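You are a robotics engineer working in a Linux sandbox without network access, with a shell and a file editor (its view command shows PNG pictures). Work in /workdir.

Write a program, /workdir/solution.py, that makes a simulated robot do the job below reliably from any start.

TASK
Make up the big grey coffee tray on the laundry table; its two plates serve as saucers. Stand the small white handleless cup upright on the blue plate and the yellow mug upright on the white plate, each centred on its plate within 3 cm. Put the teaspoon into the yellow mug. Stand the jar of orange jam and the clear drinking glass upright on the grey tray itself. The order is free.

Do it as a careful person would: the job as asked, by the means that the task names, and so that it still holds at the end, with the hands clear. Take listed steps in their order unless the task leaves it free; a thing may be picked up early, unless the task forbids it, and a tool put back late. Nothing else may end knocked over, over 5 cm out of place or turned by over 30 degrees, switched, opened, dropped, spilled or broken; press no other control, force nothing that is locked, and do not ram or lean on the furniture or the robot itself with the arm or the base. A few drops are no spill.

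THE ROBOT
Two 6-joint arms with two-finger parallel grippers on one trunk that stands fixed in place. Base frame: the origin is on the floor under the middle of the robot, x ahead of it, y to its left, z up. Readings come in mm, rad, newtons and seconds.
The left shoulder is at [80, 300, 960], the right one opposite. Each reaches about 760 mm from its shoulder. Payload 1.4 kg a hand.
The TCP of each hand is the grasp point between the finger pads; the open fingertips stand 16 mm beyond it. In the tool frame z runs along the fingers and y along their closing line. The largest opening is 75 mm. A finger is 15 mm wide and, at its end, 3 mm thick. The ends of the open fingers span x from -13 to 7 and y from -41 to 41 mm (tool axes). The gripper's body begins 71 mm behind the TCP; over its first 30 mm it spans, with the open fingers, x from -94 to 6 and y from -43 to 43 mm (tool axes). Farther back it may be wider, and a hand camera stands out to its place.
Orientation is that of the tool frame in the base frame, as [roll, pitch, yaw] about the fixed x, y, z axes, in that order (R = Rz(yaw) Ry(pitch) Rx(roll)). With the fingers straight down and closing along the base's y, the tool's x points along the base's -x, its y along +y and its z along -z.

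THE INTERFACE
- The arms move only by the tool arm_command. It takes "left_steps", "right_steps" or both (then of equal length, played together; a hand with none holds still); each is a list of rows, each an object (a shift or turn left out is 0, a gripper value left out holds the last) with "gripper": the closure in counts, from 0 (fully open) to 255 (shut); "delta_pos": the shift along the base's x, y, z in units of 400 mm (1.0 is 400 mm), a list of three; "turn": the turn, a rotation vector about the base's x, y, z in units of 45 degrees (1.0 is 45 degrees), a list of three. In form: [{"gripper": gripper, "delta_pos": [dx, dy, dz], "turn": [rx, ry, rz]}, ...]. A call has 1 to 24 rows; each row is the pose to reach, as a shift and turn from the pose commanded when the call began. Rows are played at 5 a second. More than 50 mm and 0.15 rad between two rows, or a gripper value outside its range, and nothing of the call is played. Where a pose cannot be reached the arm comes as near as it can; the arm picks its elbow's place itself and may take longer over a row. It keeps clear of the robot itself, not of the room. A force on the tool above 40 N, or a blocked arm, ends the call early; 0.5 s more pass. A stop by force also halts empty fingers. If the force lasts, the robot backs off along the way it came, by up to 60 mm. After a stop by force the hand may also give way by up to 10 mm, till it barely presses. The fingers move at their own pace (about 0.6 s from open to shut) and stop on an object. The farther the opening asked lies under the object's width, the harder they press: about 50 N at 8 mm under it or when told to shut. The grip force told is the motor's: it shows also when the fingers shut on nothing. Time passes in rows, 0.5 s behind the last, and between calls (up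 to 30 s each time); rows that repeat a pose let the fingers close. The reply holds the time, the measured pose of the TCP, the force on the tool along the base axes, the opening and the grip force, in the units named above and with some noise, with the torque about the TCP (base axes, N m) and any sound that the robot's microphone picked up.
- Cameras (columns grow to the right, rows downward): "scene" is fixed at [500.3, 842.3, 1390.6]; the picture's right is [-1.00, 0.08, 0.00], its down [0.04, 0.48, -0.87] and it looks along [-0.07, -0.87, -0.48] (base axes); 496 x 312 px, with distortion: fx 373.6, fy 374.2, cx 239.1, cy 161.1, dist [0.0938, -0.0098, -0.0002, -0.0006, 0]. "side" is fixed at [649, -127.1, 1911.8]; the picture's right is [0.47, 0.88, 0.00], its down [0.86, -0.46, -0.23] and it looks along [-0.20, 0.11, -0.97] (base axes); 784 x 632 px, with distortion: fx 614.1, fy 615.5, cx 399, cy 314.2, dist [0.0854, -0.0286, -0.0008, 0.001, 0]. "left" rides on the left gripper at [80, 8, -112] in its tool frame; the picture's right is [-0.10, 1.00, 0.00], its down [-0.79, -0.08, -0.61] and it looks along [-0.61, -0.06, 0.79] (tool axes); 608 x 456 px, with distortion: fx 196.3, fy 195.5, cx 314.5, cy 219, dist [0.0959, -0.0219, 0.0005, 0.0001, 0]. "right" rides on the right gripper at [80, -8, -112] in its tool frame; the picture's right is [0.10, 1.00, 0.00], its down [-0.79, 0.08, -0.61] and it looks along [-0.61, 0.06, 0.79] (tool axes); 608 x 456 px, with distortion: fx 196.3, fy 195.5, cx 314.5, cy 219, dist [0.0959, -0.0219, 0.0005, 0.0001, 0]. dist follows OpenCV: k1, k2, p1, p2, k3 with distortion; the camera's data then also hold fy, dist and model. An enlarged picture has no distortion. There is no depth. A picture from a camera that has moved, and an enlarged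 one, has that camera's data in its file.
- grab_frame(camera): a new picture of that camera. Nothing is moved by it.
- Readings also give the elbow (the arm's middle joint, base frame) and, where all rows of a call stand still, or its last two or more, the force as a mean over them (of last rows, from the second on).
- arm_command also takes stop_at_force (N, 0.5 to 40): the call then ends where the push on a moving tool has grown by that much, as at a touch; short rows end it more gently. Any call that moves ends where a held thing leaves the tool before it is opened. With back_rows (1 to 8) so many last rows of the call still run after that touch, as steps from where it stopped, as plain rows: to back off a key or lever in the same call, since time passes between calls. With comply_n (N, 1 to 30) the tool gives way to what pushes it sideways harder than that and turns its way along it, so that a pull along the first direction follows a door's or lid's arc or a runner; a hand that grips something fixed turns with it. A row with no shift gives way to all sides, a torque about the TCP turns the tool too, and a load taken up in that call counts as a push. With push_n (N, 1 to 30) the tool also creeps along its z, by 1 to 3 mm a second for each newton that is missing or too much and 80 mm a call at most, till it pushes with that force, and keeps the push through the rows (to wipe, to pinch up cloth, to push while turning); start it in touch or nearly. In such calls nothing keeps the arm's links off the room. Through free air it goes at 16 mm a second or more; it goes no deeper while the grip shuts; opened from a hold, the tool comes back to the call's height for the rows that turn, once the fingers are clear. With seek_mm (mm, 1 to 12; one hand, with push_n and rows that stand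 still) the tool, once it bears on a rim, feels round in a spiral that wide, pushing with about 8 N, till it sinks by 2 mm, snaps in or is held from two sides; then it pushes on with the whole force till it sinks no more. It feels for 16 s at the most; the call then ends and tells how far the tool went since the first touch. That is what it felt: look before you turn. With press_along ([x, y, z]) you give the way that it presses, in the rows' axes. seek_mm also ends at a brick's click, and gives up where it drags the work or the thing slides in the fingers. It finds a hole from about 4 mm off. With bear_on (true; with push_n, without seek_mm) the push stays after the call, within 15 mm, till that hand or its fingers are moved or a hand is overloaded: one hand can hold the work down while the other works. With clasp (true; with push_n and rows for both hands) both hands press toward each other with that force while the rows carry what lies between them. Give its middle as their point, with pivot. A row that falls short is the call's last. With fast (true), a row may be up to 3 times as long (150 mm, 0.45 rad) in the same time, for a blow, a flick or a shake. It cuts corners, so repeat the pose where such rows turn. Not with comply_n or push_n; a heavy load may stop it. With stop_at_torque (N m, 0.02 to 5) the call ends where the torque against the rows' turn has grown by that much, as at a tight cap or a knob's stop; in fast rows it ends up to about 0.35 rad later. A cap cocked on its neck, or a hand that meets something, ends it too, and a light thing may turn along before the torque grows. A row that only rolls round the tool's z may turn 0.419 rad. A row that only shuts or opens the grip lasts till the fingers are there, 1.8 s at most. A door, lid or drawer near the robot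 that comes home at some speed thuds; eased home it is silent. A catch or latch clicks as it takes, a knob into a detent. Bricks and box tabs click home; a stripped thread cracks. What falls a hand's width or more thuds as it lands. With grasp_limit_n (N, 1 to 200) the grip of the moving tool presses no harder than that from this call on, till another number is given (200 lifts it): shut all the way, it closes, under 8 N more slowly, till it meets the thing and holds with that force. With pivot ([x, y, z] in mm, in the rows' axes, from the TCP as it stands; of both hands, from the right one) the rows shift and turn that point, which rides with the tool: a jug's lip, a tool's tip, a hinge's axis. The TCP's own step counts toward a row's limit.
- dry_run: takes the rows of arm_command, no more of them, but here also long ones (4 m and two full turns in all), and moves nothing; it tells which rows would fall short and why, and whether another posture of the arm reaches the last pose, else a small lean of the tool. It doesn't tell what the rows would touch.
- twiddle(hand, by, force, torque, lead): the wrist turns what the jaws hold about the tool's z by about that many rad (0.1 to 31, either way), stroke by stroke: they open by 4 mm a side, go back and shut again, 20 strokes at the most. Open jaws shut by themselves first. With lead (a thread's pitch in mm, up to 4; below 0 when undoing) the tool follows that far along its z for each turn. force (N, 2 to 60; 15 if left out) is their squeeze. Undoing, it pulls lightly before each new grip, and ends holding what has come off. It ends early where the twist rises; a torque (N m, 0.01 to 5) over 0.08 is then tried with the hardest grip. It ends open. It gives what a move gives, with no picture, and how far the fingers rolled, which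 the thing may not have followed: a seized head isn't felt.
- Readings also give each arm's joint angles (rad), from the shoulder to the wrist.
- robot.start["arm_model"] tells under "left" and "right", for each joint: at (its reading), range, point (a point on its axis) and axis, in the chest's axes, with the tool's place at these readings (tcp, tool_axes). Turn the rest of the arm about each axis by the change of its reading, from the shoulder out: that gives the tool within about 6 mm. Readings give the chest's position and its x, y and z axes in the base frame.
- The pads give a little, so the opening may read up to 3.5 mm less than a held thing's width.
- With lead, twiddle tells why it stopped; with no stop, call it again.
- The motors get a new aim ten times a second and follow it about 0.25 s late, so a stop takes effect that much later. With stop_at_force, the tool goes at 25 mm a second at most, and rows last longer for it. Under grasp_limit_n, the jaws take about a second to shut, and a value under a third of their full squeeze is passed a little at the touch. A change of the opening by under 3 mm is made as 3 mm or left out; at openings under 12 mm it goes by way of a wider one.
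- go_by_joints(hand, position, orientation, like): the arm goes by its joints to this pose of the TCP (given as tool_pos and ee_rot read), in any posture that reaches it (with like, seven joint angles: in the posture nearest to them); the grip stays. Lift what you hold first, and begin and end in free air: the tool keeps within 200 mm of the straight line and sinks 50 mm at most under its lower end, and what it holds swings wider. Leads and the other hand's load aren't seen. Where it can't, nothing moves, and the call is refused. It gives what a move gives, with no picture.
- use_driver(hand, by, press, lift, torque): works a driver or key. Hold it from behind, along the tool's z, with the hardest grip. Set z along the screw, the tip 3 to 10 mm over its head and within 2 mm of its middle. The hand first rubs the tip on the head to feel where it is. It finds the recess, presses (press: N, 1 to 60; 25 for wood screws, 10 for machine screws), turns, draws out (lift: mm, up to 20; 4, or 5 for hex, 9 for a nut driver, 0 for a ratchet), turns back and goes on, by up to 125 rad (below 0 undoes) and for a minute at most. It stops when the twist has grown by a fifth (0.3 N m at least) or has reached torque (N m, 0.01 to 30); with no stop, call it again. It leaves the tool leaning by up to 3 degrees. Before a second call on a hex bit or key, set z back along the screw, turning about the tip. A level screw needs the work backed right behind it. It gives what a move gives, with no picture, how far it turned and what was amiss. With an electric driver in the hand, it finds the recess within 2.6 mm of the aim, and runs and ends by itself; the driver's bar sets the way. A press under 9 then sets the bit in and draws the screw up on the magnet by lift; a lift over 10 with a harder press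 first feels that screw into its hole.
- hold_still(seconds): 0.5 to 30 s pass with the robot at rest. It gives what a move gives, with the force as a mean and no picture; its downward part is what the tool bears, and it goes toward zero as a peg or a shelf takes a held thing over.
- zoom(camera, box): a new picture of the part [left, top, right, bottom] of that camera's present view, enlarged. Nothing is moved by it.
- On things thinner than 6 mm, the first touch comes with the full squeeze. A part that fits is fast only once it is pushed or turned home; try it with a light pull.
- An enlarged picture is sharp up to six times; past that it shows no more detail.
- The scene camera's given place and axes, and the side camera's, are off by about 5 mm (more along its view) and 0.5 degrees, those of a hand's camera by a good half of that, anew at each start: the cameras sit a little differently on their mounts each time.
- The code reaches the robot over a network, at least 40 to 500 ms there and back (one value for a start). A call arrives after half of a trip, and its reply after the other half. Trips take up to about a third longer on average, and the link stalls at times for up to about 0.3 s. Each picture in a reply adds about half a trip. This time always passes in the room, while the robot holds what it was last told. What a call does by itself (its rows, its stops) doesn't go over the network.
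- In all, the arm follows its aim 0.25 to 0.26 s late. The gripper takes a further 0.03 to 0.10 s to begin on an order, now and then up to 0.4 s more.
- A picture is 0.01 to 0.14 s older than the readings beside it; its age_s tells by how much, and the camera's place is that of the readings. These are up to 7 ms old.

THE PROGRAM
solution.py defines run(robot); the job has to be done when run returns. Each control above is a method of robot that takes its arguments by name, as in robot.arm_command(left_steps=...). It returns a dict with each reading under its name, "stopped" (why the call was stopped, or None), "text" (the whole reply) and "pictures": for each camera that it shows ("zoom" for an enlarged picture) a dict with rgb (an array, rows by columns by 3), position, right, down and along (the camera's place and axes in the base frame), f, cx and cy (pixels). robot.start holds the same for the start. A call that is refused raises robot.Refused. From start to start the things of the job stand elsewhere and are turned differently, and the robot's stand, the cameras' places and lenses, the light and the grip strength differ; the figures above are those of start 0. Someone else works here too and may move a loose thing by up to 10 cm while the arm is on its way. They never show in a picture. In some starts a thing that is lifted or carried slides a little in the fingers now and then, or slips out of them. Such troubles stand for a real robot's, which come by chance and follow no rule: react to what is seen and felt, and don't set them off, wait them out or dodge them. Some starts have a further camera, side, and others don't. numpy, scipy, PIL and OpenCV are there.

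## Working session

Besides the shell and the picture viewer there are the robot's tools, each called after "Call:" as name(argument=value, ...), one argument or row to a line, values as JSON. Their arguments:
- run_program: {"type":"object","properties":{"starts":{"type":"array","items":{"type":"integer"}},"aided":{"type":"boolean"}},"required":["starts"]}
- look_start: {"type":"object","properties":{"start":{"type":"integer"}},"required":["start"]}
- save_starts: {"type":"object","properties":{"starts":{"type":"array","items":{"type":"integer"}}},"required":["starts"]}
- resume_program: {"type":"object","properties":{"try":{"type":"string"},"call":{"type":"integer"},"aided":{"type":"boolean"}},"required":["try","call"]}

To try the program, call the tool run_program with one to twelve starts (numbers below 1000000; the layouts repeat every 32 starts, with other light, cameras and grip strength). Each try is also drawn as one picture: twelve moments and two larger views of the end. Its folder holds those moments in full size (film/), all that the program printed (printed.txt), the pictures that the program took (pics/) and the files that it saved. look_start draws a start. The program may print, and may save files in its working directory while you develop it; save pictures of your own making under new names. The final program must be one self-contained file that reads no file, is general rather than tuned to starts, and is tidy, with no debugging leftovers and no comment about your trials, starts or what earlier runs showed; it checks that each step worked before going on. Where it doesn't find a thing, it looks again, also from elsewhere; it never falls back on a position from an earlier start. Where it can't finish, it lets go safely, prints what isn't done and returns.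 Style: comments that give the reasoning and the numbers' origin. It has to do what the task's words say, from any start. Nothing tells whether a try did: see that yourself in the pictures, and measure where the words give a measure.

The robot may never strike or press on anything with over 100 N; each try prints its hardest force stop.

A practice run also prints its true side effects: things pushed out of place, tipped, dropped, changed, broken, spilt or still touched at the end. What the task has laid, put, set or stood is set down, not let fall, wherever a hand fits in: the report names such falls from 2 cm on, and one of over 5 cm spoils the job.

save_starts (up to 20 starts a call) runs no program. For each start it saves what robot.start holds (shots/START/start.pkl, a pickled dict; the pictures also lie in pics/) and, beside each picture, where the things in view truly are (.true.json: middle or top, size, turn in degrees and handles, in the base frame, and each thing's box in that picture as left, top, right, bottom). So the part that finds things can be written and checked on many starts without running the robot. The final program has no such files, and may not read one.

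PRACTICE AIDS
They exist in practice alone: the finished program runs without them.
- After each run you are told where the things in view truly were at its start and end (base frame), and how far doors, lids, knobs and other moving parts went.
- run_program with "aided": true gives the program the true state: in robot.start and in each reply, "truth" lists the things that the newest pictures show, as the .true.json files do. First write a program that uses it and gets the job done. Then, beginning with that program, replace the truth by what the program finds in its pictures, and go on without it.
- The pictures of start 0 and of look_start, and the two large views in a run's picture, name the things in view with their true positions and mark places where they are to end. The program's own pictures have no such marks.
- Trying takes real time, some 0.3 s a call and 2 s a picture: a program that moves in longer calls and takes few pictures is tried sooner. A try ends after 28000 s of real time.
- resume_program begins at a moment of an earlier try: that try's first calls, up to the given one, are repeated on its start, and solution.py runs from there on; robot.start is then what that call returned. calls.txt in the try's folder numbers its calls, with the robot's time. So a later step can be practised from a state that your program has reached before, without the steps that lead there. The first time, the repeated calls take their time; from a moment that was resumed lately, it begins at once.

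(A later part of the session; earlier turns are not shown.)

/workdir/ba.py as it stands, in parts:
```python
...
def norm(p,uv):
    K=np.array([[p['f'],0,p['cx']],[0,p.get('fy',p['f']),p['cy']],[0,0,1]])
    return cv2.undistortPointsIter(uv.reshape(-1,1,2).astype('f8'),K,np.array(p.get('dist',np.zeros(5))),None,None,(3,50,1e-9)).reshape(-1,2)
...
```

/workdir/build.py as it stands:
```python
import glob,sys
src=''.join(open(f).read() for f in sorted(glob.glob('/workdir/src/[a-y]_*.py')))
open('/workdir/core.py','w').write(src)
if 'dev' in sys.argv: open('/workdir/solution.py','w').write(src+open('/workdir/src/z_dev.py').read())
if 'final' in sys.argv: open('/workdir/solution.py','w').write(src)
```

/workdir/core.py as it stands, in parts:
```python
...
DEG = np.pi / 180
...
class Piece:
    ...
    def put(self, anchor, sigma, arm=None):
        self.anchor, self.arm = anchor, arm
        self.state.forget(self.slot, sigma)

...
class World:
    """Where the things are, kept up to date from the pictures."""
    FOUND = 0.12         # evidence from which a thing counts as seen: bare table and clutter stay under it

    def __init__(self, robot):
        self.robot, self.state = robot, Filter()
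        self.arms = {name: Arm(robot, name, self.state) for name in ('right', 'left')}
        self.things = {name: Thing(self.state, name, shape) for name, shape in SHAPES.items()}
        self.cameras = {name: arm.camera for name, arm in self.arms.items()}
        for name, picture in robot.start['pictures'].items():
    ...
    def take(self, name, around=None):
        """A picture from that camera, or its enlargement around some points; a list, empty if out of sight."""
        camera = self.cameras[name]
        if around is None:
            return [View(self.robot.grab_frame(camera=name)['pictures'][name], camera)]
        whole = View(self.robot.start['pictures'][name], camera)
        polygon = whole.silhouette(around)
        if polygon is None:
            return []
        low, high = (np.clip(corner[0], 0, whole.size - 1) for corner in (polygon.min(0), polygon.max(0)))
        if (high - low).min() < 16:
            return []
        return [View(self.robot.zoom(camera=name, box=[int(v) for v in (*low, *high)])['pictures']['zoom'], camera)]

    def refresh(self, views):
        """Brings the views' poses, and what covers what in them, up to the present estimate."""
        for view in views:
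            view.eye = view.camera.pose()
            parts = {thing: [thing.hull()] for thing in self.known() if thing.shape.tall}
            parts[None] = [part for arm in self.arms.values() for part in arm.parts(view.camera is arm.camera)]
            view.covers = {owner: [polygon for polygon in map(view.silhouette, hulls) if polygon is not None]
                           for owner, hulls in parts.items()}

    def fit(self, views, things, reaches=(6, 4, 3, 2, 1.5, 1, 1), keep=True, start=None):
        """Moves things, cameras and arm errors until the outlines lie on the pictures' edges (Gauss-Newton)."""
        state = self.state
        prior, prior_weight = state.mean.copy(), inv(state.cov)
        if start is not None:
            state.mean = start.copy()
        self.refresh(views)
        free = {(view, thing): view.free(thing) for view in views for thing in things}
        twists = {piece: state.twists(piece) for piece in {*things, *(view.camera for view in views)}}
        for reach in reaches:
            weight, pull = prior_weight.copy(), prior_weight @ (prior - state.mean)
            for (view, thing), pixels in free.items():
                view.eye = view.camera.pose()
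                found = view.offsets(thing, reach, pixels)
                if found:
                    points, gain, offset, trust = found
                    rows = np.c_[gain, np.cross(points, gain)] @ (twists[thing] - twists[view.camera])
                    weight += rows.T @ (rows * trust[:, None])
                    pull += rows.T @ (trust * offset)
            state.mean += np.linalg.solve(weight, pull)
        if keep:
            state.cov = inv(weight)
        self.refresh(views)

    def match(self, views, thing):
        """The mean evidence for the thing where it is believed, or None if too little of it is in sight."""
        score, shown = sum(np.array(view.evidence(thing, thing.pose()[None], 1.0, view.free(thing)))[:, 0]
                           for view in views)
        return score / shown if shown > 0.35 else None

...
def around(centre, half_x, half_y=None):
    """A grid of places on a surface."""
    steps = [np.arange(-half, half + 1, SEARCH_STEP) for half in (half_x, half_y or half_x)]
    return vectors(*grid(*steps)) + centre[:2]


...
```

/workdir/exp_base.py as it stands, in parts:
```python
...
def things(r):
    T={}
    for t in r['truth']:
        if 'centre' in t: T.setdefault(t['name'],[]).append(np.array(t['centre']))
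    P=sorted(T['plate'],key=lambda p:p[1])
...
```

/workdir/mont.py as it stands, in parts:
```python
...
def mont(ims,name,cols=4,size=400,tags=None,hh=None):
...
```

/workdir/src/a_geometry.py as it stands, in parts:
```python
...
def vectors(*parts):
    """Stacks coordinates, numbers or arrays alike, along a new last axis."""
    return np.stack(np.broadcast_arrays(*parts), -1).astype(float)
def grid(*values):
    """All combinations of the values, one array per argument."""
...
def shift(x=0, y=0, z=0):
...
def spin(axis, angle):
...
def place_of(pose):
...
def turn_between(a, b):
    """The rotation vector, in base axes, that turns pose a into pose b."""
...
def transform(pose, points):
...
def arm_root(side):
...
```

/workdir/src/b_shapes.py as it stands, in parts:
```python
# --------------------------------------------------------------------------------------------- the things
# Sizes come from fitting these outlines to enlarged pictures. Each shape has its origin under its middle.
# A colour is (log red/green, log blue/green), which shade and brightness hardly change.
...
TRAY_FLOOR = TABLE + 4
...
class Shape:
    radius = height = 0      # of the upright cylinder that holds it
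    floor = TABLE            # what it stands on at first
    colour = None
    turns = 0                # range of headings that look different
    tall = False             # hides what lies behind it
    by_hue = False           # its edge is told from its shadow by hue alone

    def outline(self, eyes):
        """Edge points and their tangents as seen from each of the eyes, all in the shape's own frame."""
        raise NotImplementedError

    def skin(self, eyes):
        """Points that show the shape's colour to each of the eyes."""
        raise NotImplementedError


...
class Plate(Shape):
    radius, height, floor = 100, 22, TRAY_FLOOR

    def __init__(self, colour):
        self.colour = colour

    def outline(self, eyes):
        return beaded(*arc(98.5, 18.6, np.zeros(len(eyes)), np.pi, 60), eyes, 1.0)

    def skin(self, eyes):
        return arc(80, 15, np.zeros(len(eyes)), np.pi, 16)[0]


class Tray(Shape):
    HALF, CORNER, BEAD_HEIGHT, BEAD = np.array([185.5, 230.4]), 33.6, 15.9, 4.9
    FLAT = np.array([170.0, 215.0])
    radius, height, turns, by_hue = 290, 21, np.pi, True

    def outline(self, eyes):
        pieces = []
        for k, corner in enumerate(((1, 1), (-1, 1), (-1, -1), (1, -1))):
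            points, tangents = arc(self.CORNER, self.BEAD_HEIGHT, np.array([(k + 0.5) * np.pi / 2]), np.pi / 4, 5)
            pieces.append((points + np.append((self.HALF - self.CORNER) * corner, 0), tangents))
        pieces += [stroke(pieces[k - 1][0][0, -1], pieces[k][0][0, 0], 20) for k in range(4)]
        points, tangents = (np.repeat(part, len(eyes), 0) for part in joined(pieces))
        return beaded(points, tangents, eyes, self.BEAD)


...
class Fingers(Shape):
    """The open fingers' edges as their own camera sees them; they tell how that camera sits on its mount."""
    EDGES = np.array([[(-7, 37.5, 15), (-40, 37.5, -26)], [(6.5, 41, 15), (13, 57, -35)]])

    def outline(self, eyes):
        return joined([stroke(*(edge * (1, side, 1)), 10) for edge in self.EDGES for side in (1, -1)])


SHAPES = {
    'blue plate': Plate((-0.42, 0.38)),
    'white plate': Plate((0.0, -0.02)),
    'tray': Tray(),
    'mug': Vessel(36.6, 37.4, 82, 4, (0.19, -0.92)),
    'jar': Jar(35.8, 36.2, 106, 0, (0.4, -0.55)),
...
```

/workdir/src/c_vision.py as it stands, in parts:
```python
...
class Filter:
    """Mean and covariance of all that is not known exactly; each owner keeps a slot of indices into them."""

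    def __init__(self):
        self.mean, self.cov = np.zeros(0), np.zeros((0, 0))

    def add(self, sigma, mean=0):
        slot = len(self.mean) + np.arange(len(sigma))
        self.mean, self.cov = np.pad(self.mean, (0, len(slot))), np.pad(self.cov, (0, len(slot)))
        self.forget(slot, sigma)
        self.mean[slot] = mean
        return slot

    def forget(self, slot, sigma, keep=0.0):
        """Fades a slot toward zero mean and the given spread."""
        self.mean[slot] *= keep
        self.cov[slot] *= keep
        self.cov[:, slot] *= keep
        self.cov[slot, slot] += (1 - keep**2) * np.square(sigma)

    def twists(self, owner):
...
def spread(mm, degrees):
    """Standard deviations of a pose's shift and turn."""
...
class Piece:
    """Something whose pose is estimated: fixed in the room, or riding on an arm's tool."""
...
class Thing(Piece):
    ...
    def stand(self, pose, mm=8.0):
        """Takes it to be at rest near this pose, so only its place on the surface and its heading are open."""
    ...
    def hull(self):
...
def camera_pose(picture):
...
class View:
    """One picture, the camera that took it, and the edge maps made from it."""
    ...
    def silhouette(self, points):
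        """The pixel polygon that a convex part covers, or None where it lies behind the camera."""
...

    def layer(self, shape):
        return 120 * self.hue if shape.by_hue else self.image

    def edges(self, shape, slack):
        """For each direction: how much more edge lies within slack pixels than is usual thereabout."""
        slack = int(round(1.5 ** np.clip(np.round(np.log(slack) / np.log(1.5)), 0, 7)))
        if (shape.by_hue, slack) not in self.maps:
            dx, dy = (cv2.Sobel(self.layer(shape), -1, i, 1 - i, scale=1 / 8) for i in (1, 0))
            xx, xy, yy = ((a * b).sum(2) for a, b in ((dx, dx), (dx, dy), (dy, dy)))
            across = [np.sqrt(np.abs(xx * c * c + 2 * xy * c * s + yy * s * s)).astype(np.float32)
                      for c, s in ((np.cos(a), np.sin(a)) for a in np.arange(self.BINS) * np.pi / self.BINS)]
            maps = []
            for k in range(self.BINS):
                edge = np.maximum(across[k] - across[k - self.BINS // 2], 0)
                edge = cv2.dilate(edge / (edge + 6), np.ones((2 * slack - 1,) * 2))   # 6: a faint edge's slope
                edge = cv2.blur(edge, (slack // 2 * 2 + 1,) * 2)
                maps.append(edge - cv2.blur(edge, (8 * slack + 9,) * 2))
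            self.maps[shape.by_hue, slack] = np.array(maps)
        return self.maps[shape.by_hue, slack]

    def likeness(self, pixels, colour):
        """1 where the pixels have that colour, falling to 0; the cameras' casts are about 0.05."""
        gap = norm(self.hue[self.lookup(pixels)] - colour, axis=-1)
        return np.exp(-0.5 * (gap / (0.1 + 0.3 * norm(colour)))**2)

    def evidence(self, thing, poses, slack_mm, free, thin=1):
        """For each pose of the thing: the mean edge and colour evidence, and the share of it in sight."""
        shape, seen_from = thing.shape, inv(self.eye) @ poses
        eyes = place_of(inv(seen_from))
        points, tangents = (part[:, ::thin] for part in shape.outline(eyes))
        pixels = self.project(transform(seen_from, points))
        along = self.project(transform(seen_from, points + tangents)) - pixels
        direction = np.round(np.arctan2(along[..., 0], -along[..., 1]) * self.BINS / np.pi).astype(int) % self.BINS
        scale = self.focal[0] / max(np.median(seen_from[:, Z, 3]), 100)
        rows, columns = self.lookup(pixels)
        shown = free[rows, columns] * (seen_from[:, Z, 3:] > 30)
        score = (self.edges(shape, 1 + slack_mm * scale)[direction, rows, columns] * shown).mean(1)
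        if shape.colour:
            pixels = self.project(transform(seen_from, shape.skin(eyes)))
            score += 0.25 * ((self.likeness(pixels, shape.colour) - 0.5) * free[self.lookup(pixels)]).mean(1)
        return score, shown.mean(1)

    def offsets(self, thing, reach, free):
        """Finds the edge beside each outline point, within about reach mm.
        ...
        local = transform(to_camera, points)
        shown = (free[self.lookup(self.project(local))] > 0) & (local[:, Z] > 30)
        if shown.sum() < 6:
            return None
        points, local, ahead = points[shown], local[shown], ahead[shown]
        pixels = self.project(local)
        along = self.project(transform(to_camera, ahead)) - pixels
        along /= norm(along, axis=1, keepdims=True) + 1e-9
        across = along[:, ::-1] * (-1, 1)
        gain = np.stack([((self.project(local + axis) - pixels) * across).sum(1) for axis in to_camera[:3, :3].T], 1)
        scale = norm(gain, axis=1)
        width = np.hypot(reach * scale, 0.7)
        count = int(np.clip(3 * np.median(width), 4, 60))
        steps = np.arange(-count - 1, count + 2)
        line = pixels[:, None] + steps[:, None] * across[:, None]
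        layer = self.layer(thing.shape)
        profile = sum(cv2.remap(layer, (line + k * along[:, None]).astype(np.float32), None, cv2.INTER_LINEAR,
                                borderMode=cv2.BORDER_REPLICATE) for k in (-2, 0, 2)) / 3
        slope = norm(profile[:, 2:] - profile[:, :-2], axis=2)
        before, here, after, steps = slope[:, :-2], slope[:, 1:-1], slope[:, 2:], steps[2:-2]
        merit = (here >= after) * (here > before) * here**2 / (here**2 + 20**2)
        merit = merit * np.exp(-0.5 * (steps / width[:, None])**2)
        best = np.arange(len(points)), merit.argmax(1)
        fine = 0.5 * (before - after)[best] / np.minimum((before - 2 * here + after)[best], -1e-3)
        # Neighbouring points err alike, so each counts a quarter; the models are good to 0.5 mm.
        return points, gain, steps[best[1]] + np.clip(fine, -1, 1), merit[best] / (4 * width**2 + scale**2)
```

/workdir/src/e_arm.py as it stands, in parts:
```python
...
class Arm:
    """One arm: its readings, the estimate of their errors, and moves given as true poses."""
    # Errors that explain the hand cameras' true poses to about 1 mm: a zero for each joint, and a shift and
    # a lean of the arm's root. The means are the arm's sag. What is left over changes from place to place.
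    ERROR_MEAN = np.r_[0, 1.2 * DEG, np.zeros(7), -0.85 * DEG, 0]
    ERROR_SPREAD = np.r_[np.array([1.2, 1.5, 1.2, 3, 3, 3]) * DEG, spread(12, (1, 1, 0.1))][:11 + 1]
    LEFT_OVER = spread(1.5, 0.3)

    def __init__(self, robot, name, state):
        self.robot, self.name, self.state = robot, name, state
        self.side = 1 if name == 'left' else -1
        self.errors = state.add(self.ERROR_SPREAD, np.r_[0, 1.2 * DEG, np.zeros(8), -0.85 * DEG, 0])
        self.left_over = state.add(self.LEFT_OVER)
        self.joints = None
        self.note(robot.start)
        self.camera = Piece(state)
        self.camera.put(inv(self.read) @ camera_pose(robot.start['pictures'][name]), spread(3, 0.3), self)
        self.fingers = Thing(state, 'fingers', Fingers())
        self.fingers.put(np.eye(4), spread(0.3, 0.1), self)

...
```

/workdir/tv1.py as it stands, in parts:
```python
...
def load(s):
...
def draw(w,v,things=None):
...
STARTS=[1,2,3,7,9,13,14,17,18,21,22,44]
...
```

View /workdir/v/a.png

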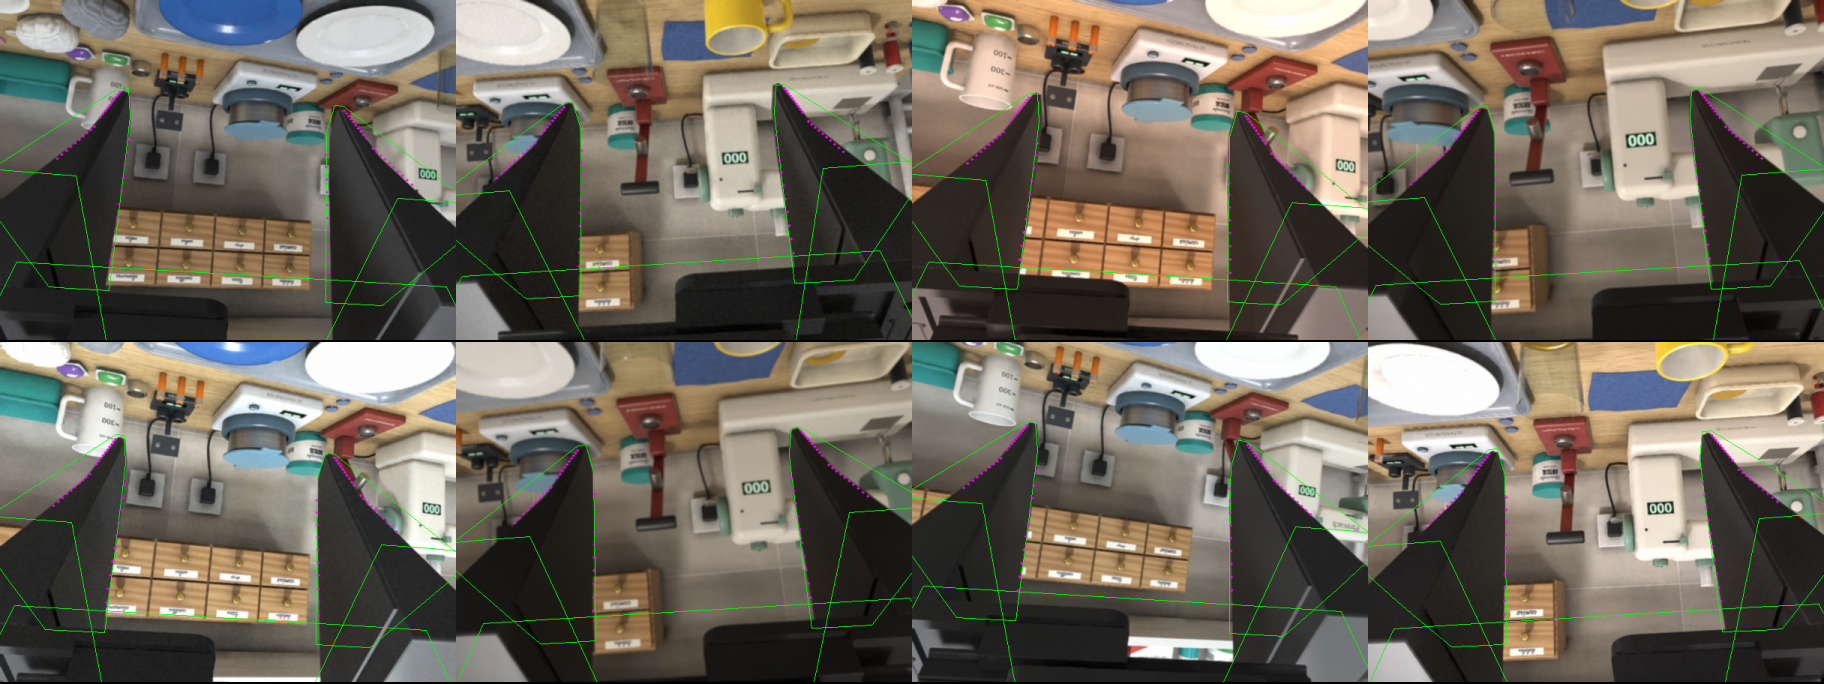

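```bash
cd /workdir; python3 - <<'E'
import re
p='src/b_shapes.py'; s=open(p).read()
s=s.replace("EDGES = np.array([[(-7, 37.5, 15), (-40, 37.5, -26)], [(6.5, 41, 15), (13, 57, -35)]])",
"EDGES = np.array([[(-10, 37, 11), (-40, 38.3, -26)], [(6, 40, 14), (10, 41, -10)], [(10.5, 41, -14), (14, 45, -35)]])")
open(p,'w').write(s)
p='src/e_arm.py'; s=open(p).read()
s=s.replace("""    ERROR_MEAN = np.r_[0, 1.2 * DEG, np.zeros(7), -0.85 * DEG, 0]
    ERROR_SPREAD = np.r_[np.array([1.2, 1.5, 1.2, 3, 3, 3]) * DEG, spread(12, (1, 1, 0.1))][:11 + 1]
""","""    ERROR_MEAN = np.array([0, 1.2, 0, 0, 0, 0, 0, 0, 0, 0, -0.85, 0]) * DEG
    ERROR_SPREAD = np.r_[np.array([1.2, 1.5, 1.2, 3, 3, 3]) * DEG, spread(12, (1, 1, 0.1))]
""").replace("np.r_[0, 1.2 * DEG, np.zeros(8), -0.85 * DEG, 0])","self.ERROR_MEAN)")
open(p,'w').write(s)
E
cat > src/d_world.py <<'E'


SEARCH_STEP = 9.0


def area(centre, half_x, half_y):
    """A grid of places on a surface."""
    return vectors(*grid(*(np.arange(-half, half + 1, SEARCH_STEP) for half in (half_x, half_y)))) + centre[:2]


def within_reach():
    """All places on the table that a hand can get to."""
    places = area(np.array([520, 0]), 260, 860)
    return places[np.min([norm(places - arm_root(side)[:2], axis=1) for side in (1, -1)], 0) < 720]


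class World:
    """Where the things are, kept up to date from the pictures."""
    FOUND = 0.12         # evidence from which a thing counts as seen: bare table and clutter stay under it
    WIDE_FIT = (14, 11, 8, 6, 4, 3, 2, 1.5, 1, 1)

    def __init__(self, robot):
        self.robot, self.state = robot, Filter()
        self.arms = {name: Arm(robot, name, self.state) for name in ('right', 'left')}
        self.things = {name: Thing(self.state, name, shape) for name, shape in SHAPES.items()}
        self.cameras = {name: arm.camera for name, arm in self.arms.items()}
        for name, picture in robot.start['pictures'].items():
            if name not in self.cameras:
                self.cameras[name] = Piece(self.state)
                self.cameras[name].put(camera_pose(picture), spread((5, 5, 10), 0.5))   # as the task states

    def known(self):
        return [thing for thing in self.things.values() if thing.anchor is not None]

    def take(self, name, around=None):
        """A picture from that camera, or its enlargement around some points; a list, empty if out of sight."""
        camera = self.cameras[name]
        if around is None:
            return [View(self.robot.grab_frame(camera=name)['pictures'][name], camera)]
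        whole = View(self.robot.start['pictures'][name], camera)
        polygon = whole.silhouette(around)
        if polygon is None:
            return []
        low, high = (np.clip(corner[0], 0, whole.size - 1) for corner in (polygon.min(0), polygon.max(0)))
        if (high - low).min() < 16:
            return []
        return [View(self.robot.zoom(camera=name, box=[int(v) for v in (*low, *high)])['pictures']['zoom'], camera)]

    def refresh(self, views):
        """Brings the views' poses, and what covers what in them, up to the present estimate."""
        for view in views:
            view.eye = view.camera.pose()
            parts = {thing: [thing.hull()] for thing in self.known() if thing.shape.tall}
            parts[None] = [part for arm in self.arms.values() for part in arm.parts(view.camera is arm.camera)]
            view.covers = {owner: [polygon for polygon in map(view.silhouette, hulls) if polygon is not None]
                           for owner, hulls in parts.items()}

    def fit(self, views, things, reaches=(5, 4, 3, 2, 1.5, 1, 1), start=None):
        """Moves things, cameras and arm errors until the outlines lie on the pictures' edges (Gauss-Newton)."""
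        state = self.state
        prior, prior_weight = state.mean.copy(), inv(state.cov)
        if start is not None:
            state.mean = start.copy()
        self.refresh(views)
        free = {(view, thing): view.free(thing) for view in views for thing in things}
        twists = {piece: state.twists(piece) for piece in {*things, *(view.camera for view in views)}}
        for reach in reaches:
            weight, pull = prior_weight.copy(), prior_weight @ (prior - state.mean)
            for view in views:
                view.eye = view.camera.pose()
            for (view, thing), pixels in free.items():
                found = view.offsets(thing, reach, pixels)
                if found:
                    points, gain, offset, trust = found
                    rows = np.c_[gain, np.cross(points, gain)] @ (twists[thing] - twists[view.camera])
                    weight += rows.T @ (rows * trust[:, None])
                    pull += rows.T @ (trust * offset)
            state.mean += np.linalg.solve(weight, pull)
        state.cov = inv(weight)
        self.refresh(views)

    def trial_fit(self, *args, **options):
        """A fit that leaves the estimate's uncertainty as it was, so the same pictures may be used again."""
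        cov = self.state.cov.copy()
        self.fit(*args, **options)
        self.state.cov = cov

    def match(self, views, thing):
        """The mean evidence for the thing where it is believed, or None if too little of it is in sight."""
        score, shown = sum(np.array(view.evidence(thing, thing.pose()[None], 1.0, view.free(thing)))[:, 0]
                           for view in views)
        return score / shown if shown > 0.35 else None

    def aim(self, view, things, span):
        """Tries turns of the camera by up to span; gives the unknowns that put most outline on edges."""
        self.refresh([view])
        steps = np.linspace(-span, span, 19)
        a, b, c = grid(steps, steps, steps[::3])
        turns = view.eye @ spin(X, a) @ spin(Y, b) @ spin(Z, c) @ inv(view.eye)
        score = sum(view.evidence(thing, inv(turns) @ thing.pose(), 40 * span, view.free(thing), 2)[0]
                    * thing.shape.radius for thing in things)
        best = turns[score.argmax()]
        # The likeliest change of the unknowns that turns the camera so against the things.
        rows = self.state.twists(view.camera) - self.state.twists(things[0])
        gain = self.state.cov @ rows.T @ inv(rows @ self.state.cov @ rows.T)
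        return self.state.mean + gain @ np.r_[place_of(best), turn_between(np.eye(4), best)]

    def search(self, views, thing, places, height):
        """The likeliest poses for a thing at rest among these places, coarse to fine, well apart."""
        shape, step = thing.shape, SEARCH_STEP
        index, heading = grid(np.arange(len(places)), np.arange(0, shape.turns + 1e-6, 1.5 * step / shape.radius))
        tries = np.c_[places[index], heading]
        self.refresh(views)
        free = [view.free(thing, all_others=True) for view in views]
        for keep, thin in ((80, 3), (400, 1)):
            poses = shift(tries[:, 0], tries[:, 1], height) @ spin(Z, tries[:, 2])
            score = np.concatenate([sum(view.evidence(thing, chunk, 0.5 * step, pixels, thin)[0]
                                        for view, pixels in zip(views, free))
                                    for chunk in np.array_split(poses, len(poses) // 4000 + 1)])
            order = np.argsort(-score)[:keep]
            step /= 3
            near = step * np.array([-1, 0, 1])
            moves = vectors(*grid(near, near, near / shape.radius if shape.turns else [0]))
            tries = (tries[order, None] + moves).reshape(-1, 3)
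        best = []
        for pose in poses[order]:
            if len(best) < 3 and all(norm((pose - other)[:2] @ (shape.radius, 0, 0, 1)) > 20 for other in best):
                best.append(pose)
        return best
E
python3 build.py; cat > tv3.py <<'E'
from tv1 import *
def truth_xy(truth):
    pl=sorted([t['centre'] for t in truth if t['name']=='plate'],key=lambda p:p[1]); T={'blue plate':pl[0][:2],'white plate':pl[1][:2],'tray':[pl[0][0]-60,pl[0][1]+106]}
    for t in truth:
        k={'small cup':'cup','mug':'mug','apricot jam jar':'jar','drinking glass':'glass','teaspoon':'spoon'}.get(t['name'])
        if k: T[k]=[t['centre'][0],t['centre'][1]-(19.5 if k=='mug' else 0)]
    return {k:np.array(v,float) for k,v in T.items()}
if __name__=='__main__':
  ims=[]
  for s in STARTS:
    d,w,V=load(s); T=truth_xy(d['truth']); t0=time.time(); out=[]
    views={c:View(V[c]['pic'],w.cameras[c]) for c in V}
    for h,a in w.arms.items(): w.fit([View(d['fingers_'+h],a.camera)],[a.fingers],(4,3,2,1.5,1,1))
    v=[views['right']]; got=[]
    for n in('blue plate','white plate','tray'):
        t=w.things[n]; pl=within_reach() if not got else area(place_of(got[0].pose()),260,330) if n!='tray' else area((place_of(got[0].pose())+place_of(got[1].pose()))/2,110,60)
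        c=w.search(v,t,pl,t.shape.floor); t.stand(c[0],100); got.append(t)
        w.trial_fit(v,got,w.WIDE_FIT); out.append('%.2f'%w.match(v,t))
    w.fit(v,got)
    for c in('left','side','scene'):
        w.fit([views[c]],got,w.WIDE_FIT,start=w.aim(views[c],got,9*DEG if c=='left' else 5*DEG)); out.append(c+' '+' '.join('%.2f'%(w.match([views[c]],t) or 0) for t in got))
    print(s,*out,[(place_of(t.pose())[:2]-T[t.name]).round().tolist() for t in got],'%.1fs'%(time.time()-t0))
    if s in(1,2): ims+=[draw(w,x) for x in views.values()]
  mont(ims,'v/a.png',4,480,None,360)
E
python3 tv3.py
```

```text
1 0.42 0.50 0.33 left 0.39 0.51 0.29 side 0.39 0.53 0.30 scene 0.22 0.42 0.25 [[-3.0, -1.0], [-2.0, -1.0], [-2.0, -0.0]] 1.4s
2 0.41 0.52 0.29 left 0.40 0.50 0.23 side 0.38 0.52 0.29 scene 0.32 0.50 0.23 [[1.0, 3.0], [1.0, 3.0], [1.0, 4.0]] 1.3s
3 0.40 0.49 0.31 left 0.40 0.49 0.28 side 0.41 0.56 0.32 scene 0.50 0.52 0.27 [[2.0, -1.0], [2.0, -1.0], [2.0, -0.0]] 1.3s
7 0.22 0.39 0.17 left 0.31 0.42 0.02 side 0.07 0.12 0.06 scene 0.07 0.53 0.03 [[-61.0, -1.0], [-32.0, -3.0], [-6.0, 25.0]] 1.5s
9 0.39 0.50 0.32 left 0.39 0.48 0.20 side 0.30 0.49 0.35 scene 0.28 0.41 0.28 [[-7.0, -5.0], [1.0, -4.0], [2.0, -4.0]] 1.4s
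13 0.39 0.52 0.33 left 0.40 0.49 0.28 side 0.36 0.52 0.30 scene 0.38 0.52 0.31 [[-0.0, 2.0], [1.0, 2.0], [1.0, 2.0]] 1.4s
14 0.40 0.51 0.31 left 0.39 0.48 0.30 side 0.42 0.57 0.36 scene 0.47 0.51 0.31 [[3.0, 0.0], [2.0, 0.0], [2.0, 1.0]] 1.4s
17 0.43 0.49 0.33 left 0.39 0.47 0.29 side 0.37 0.54 0.32 scene 0.26 0.44 0.27 [[4.0, -3.0], [4.0, -3.0], [5.0, -3.0]] 1.4s
18 0.39 0.48 0.31 left 0.39 0.49 0.28 side 0.36 0.51 0.31 scene 0.44 0.54 0.28 [[1.0, 1.0], [1.0, 1.0], [1.0, 1.0]] 1.4s
21 0.39 0.52 0.31 left 0.40 0.52 0.31 side 0.39 0.55 0.31 scene 0.35 0.51 0.26 [[-3.0, -3.0], [-3.0, -3.0], [-3.0, -3.0]] 1.3s
22 0.39 0.53 0.31 left 0.36 0.37 0.32 side 0.39 0.51 0.36 scene 0.40 0.50 0.27 [[8.0, 4.0], [6.0, 4.0], [7.0, 4.0]] 1.4s
44 0.39 0.55 0.32 left 0.39 0.51 0.20 side 0.32 0.56 0.18 scene 0.38 0.48 0.20 [[-5.0, -1.0], [-3.0, 0.0], [4.0, 0.0]] 1.4s
```

```bash
cd /workdir; python3 - <<'E'
p='src/c_vision.py'; s=open(p).read()
s=s.replace('''    """Mean and covariance of all that is not known exactly; each owner keeps a slot of indices into them."""

    def __init__(self):
        self.mean, self.cov = np.zeros(0), np.zeros((0, 0))

    def add(self, sigma, mean=0):
        slot = len(self.mean) + np.arange(len(sigma))
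        self.mean, self.cov = np.pad(self.mean, (0, len(slot))), np.pad(self.cov, (0, len(slot)))
        self.forget(slot, sigma)
        self.mean[slot] = mean
        return slot
''','''    """All that is not known exactly; each owner keeps a slot of indices into it.

    prior and cov hold what earlier pictures told; mean is the best guess with the present ones.
    """

    def __init__(self):
        self.mean, self.prior, self.cov = np.zeros(0), np.zeros(0), np.zeros((0, 0))

    def add(self, sigma, mean=0):
        slot = len(self.mean) + np.arange(len(sigma))
        self.mean, self.prior, self.cov = (np.pad(a, (0, len(slot))) for a in (self.mean, self.prior, self.cov))
        self.forget(slot, sigma)
        self.mean[slot] = self.prior[slot] = mean
        return slot
''').replace('''        self.mean[slot] *= keep
''','''        self.mean[slot] *= keep
        self.prior[slot] *= keep
''')
open(p,'w').write(s)
p='src/d_world.py'; s=open(p).read()
s=s.replace('''reaches=(5, 4, 3, 2, 1.5, 1, 1), start=None):
        """Moves things, cameras and arm errors until the outlines lie on the pictures' edges (Gauss-Newton)."""
        state = self.state
        prior, prior_weight = state.mean.copy(), inv(state.cov)
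        if start is not None:
            state.mean = start.copy()
''','''reaches=(5, 4, 3, 2, 1.5, 1, 1), final=False):
        """Moves things, cameras and arm errors until the outlines lie on the pictures' edges (Gauss-Newton).

        Only the final fit on a set of pictures enters the filter, so that no picture counts twice.
        """
        state, prior_weight = self.state, inv(self.state.cov)
''').replace("prior_weight @ (prior - state.mean)","prior_weight @ (state.prior - state.mean)").replace('''        state.cov = inv(weight)
        self.refresh(views)
''','''        if final:
            state.prior, state.cov = state.mean.copy(), inv(weight)
        self.refresh(views)
''')
i=s.index("    def trial_fit"); j=s.index("    def match"); s=s[:i]+s[j:]
i=s.index("    def aim"); j=s.index("    def search")
s=s[:i]+'''    def turn_camera(self, view, turn, against=None):
        """Makes the likeliest change of the unknowns that turns a camera so (against a thing, if given)."""
        state = self.state
        rows = state.twists(view.camera) - (state.twists(against) if against else 0)
        gain = state.cov @ rows.T @ inv(rows @ state.cov @ rows.T)
        state.mean += gain @ np.r_[place_of(turn), turn_between(np.eye(4), turn)]

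    def aim(self, view, things, span):
        """Turns a camera's estimate by up to span, so that most of the things' outline falls on edges."""
        self.refresh([view])
        steps = np.linspace(-span, span, 19)
        a, b, c = grid(steps, steps, steps[::3])
        turns = view.eye @ spin(X, a) @ spin(Y, b) @ spin(Z, c) @ inv(view.eye)
        score = sum(view.evidence(thing, inv(turns) @ thing.pose(), 40 * span, view.free(thing), 2)[0]
                    * thing.shape.radius for thing in things)
        self.turn_camera(view, turns[score.argmax()])

'''+s[j:]
open(p,'w').write(s)
E
python3 build.py; cat > tv4.py <<'E'
from tv3 import *
ims=[]
for s in (7,9):
    d,w,V=load(s); T=truth_xy(d['truth']); t0=time.time(); out=[]
    views={c:View(V[c]['pic'],w.cameras[c]) for c in V}
    v=[views['right']]; got=[]
    for n in('blue plate','white plate','tray'):
        t=w.things[n]; pl=within_reach() if not got else area(place_of(got[0].pose()),260,330) if n!='tray' else area((place_of(got[0].pose())+place_of(got[1].pose()))/2,110,60)
        c=w.search(v,t,pl,t.shape.floor); t.stand(c[0],100); got.append(t)
        w.fit(v,got,w.WIDE_FIT); out.append('%.2f'%w.match(v,t)); ims.append(draw(w,v[0])[:230,200:])
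mont(ims,'v/a.png',3,612,None,345)
E
python3 tv4.py
```

```text
(no output)
```

View /workdir/v/a.png

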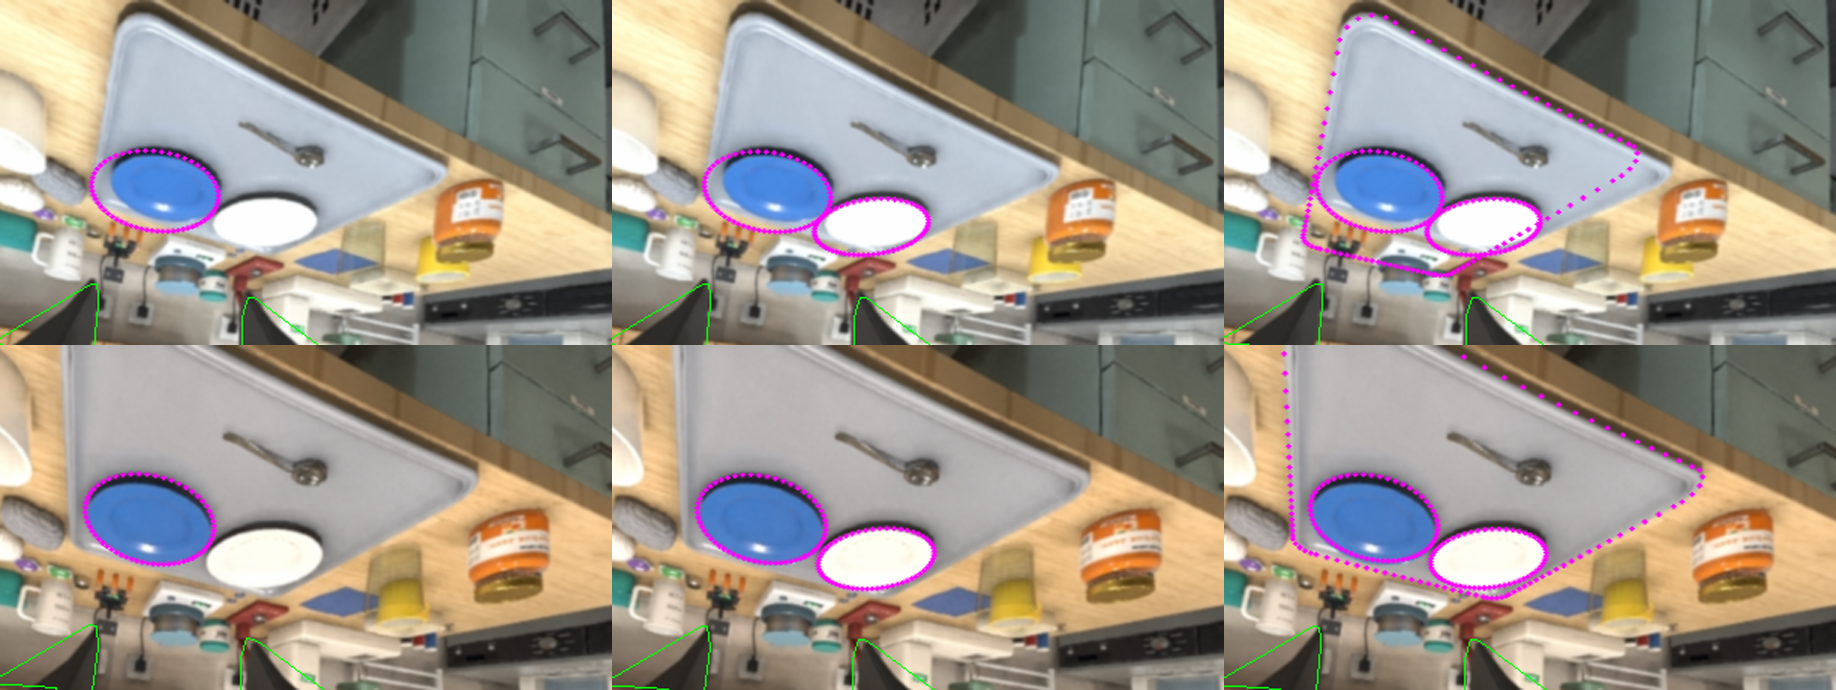

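```bash
cd /workdir; python3 - <<'E'
p='src/b_shapes.py'; s=open(p).read()
s=s.replace('''    by_hue = False           # its edge is told from its shadow by hue alone

''','''    signed = False           # its contrast is one number that is higher inside, which tells it from shadows

    def contrast(self, view):
        """The picture in which its edges are sought."""
        return view.image

''')
s=s.replace('''    radius, height, floor = 100, 22, TRAY_FLOOR

    def __init__(self, colour):
        self.colour = colour
''','''    radius, height, floor, signed = 100, 22, TRAY_FLOOR, True

    def __init__(self, colour, channels):
        self.colour, self.channels = colour, np.float32(channels)

    def contrast(self, view):
        return view.image @ self.channels
''')
s=s.replace('''    radius, height, turns, by_hue = 290, 21, np.pi, True
''','''    radius, height, turns, signed = 290, 21, np.pi, True

    def contrast(self, view):
        return 100 * (view.hue[..., 1] - view.hue[..., 0])     # grey against wood, lit or shaded
''')
s=s.replace("Plate((-0.42, 0.38))","Plate((-0.42, 0.38), (-1, 0, 1))").replace("Plate((0.0, -0.02))","Plate((0.0, -0.02), (0.4, 0.4, 0.4))")
open(p,'w').write(s)
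p='src/c_vision.py'; s=open(p).read()
i=s.index("    def layer"); j=s.index("    def likeness")
s=s[:i]+'''    def edges(self, shape, slack):
        """For each direction: how much more edge lies within slack pixels than is usual thereabout."""
        slack = int(round(1.5 ** np.clip(np.round(np.log(slack) / np.log(1.5)), 0, 7)))
        key = shape.signed and shape, slack
        if key not in self.maps:
            dx, dy = (cv2.Sobel(shape.contrast(self), -1, i, 1 - i, scale=1 / 8) for i in (1, 0))
            angles = np.arange(2 * self.BINS if shape.signed else self.BINS, dtype=np.float32) * (np.pi / self.BINS)
            slopes = [dx * np.cos(angle) + dy * np.sin(angle) for angle in angles]
            if not shape.signed:
                slopes = [np.sqrt(cv2.transform(slope * slope, np.ones((1, 3)))) for slope in slopes]
            maps = []
            for k, slope in enumerate(slopes):
                edge = np.maximum(slope - np.abs(slopes[k - self.BINS // 2]), 0)
                edge = cv2.dilate(edge / (edge + 6), np.ones((2 * slack - 1,) * 2))   # 6: a faint edge's slope
                edge = cv2.blur(edge, (slack // 2 * 2 + 1,) * 2)
                maps.append(np.float16(edge - cv2.blur(edge, (8 * slack + 9,) * 2)))
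            self.maps[key] = np.array(maps)
        return self.maps[key]

'''+s[j:]
s=s.replace('''        direction = np.round(np.arctan2(along[..., 0], -along[..., 1]) * self.BINS / np.pi).astype(int) % self.BINS
        scale = self.focal[0] / max(np.median(seen_from[:, Z, 3]), 100)
''','''        edges = self.edges(shape, 1 + slack_mm * self.focal[0] / max(np.median(seen_from[:, Z, 3]), 100))
        inward = np.round(np.arctan2(-along[..., 0], along[..., 1]) * self.BINS / np.pi).astype(int) % len(edges)
''').replace("(self.edges(shape, 1 + slack_mm * scale)[direction, rows, columns] * shown).mean(1)","(edges[inward, rows, columns] * shown).mean(1)")
s=s.replace("shown = free[rows, columns] * (seen_from[:, Z, 3:] > 30)","shown = np.float32(free[rows, columns] * (seen_from[:, Z, 3:] > 30))")
s=s.replace("layer = self.layer(thing.shape)","layer = thing.shape.contrast(self)")
s=s.replace("across = along[:, ::-1] * (-1, 1)","across = along[:, ::-1] * (1, -1)")
s=s.replace('''        slope = norm(profile[:, 2:] - profile[:, :-2], axis=2)
''','''        slope = profile[:, 2:] - profile[:, :-2]
        slope = np.maximum(slope, 0) if thing.shape.signed else norm(slope, axis=2)
''')
open(p,'w').write(s)
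E
python3 build.py; cat > tv4.py <<'E'
from tv3 import *
rng=np.random.default_rng(0); amp=float(sys.argv[1]); ims=[]
for s in STARTS:
    d,w,V=load(s); T=truth_xy(d['truth']); t0=time.time(); out=[]
    for a in w.arms.values():
        a.joints[3:]+=rng.normal(0,amp*DEG,3)
    views={c:View(V[c]['pic'],w.cameras[c]) for c in V}
    for h,a in w.arms.items(): w.fit([View(d['fingers_'+h],a.camera)],[a.fingers],(4,3,2,1.5,1,1),final=True)
    v=[views['right']]; got=[]
    for n in('blue plate','white plate','tray'):
        t=w.things[n]; pl=within_reach() if not got else area(place_of(got[0].pose()),260,330) if n!='tray' else area((place_of(got[0].pose())+place_of(got[1].pose()))/2,110,60)
        c=w.search(v,t,pl,t.shape.floor); t.stand(c[0],100); got.append(t)
        w.fit(v,got,w.WIDE_FIT); out.append('%.2f'%w.match(v,t))
    w.fit(v,got,final=True)
    for c in('left','side','scene'):
        w.aim(views[c],got,10*DEG if c=='left' else 5*DEG); w.fit([views[c]],got,w.WIDE_FIT,final=True); out.append(c+' '+' '.join('%.2f'%(w.match([views[c]],t) or 0) for t in got))
    print(s,*out,[(place_of(t.pose())[:2]-T[t.name]).round().astype(int).tolist() for t in got],'%.1fs'%(time.time()-t0))
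E
python3 tv4.py 0; python3 tv4.py 3
```

```text
1 0.59 0.68 0.39 left 0.57 0.69 0.36 side 0.60 0.72 0.34 scene 0.21 0.49 0.31 [[-2, 0], [-2, -1], [-2, 0]] 1.6s
2 0.56 0.68 0.35 left 0.56 0.69 0.29 side 0.58 0.70 0.33 scene 0.48 0.65 0.29 [[1, 2], [1, 2], [1, 2]] 1.5s
3 0.57 0.64 0.38 left 0.55 0.65 0.34 side 0.61 0.74 0.35 scene 0.63 0.69 0.34 [[2, -1], [3, -1], [2, 0]] 1.4s
7 0.43 0.69 0.39 left 0.59 0.68 0.36 side 0.58 0.71 0.27 scene 0.60 0.69 0.30 [[0, 0], [1, 0], [0, 0]] 1.6s
9 0.57 0.70 0.38 left 0.57 0.69 0.35 side 0.60 0.66 0.39 scene 0.54 0.59 0.33 [[3, -3], [3, -3], [3, -3]] 1.6s
13 0.58 0.69 0.39 left 0.56 0.68 0.35 side 0.53 0.68 0.33 scene 0.59 0.72 0.40 [[1, 1], [1, 1], [1, 1]] 1.6s
14 0.56 0.67 0.37 left 0.57 0.67 0.37 side 0.60 0.73 0.41 scene 0.65 0.71 0.38 [[3, 0], [3, 0], [3, 0]] 1.5s
17 0.59 0.67 0.39 left 0.55 0.67 0.36 side 0.59 0.74 0.38 scene 0.29 0.55 0.31 [[4, -4], [4, -4], [4, -4]] 1.4s
18 0.56 0.68 0.37 left 0.58 0.70 0.35 side 0.58 0.70 0.35 scene 0.61 0.72 0.33 [[1, 1], [1, 0], [1, 0]] 1.4s
21 0.59 0.67 0.38 left 0.58 0.69 0.38 side 0.59 0.73 0.34 scene 0.58 0.69 0.27 [[-2, -3], [-2, -3], [-1, -3]] 1.5s
22 0.56 0.67 0.38 left 0.56 0.55 0.37 side 0.56 0.67 0.42 scene 0.60 0.68 0.30 [[8, 4], [7, 3], [7, 3]] 1.5s
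44 0.58 0.71 0.39 left 0.58 0.69 0.36 side 0.41 0.72 0.36 scene 0.57 0.68 0.30 [[1, -1], [1, -1], [1, -1]] 1.6s
1 0.58 0.67 0.39 left 0.58 0.69 0.36 side 0.60 0.72 0.34 scene 0.21 0.49 0.31 [[-3, -1], [-2, -1], [-2, 0]] 1.6s
2 0.23 0.29 0.20 left 0.56 0.69 0.02 side 0.58 0.70 0.03 scene 0.48 0.65 0.03 [[-14, -13], [-13, -12], [-68, 30]] 1.5s
3 0.57 0.65 0.38 left 0.55 0.65 0.34 side 0.61 0.74 0.35 scene 0.63 0.69 0.34 [[4, -1], [4, -1], [4, 0]] 1.5s
7 0.21 0.28 0.19 left 0.00 0.32 0.15 side -0.01 0.35 -0.02 scene -0.06 0.23 0.07 [[-91, -14], [34, -71], [26, -30]] 1.6s
9 0.22 0.25 0.26 left 0.43 0.15 0.11 side 0.58 0.00 0.07 scene 0.53 0.10 0.06 [[-20, -13], [-36, -50], [-72, -32]] 1.6s
13 0.58 0.69 0.39 left 0.56 0.68 0.34 side 0.53 0.67 0.34 scene 0.59 0.72 0.40 [[2, 2], [2, 2], [2, 2]] 1.6s
14 0.56 0.67 0.37 left 0.57 0.67 0.37 side 0.60 0.73 0.41 scene 0.65 0.71 0.38 [[3, -1], [3, -1], [2, 0]] 1.6s
17 0.25 0.40 0.17 left 0.08 0.12 -0.02 side 0.59 0.74 0.01 scene 0.27 0.58 0.02 [[-12, -24], [-14, -25], [-65, 15]] 1.5s
18 0.24 0.29 0.19 left 0.10 0.09 -0.04 side 0.58 0.70 -0.01 scene 0.61 0.72 0.04 [[-14, -18], [-15, -18], [-56, 14]] 1.5s
21 0.59 0.66 0.38 left 0.59 0.69 0.38 side 0.59 0.73 0.34 scene 0.58 0.69 0.27 [[-1, -3], [-1, -3], [-1, -3]] 1.5s
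22 0.56 0.67 0.38 left 0.56 0.55 0.37 side 0.56 0.67 0.42 scene 0.60 0.68 0.30 [[8, 5], [7, 4], [7, 4]] 1.6s
44 0.21 0.40 0.19 left 0.58 0.69 -0.02 side 0.57 0.73 0.04 scene 0.56 0.68 0.04 [[-12, -21], [-11, -19], [-63, 21]] 1.6s
```

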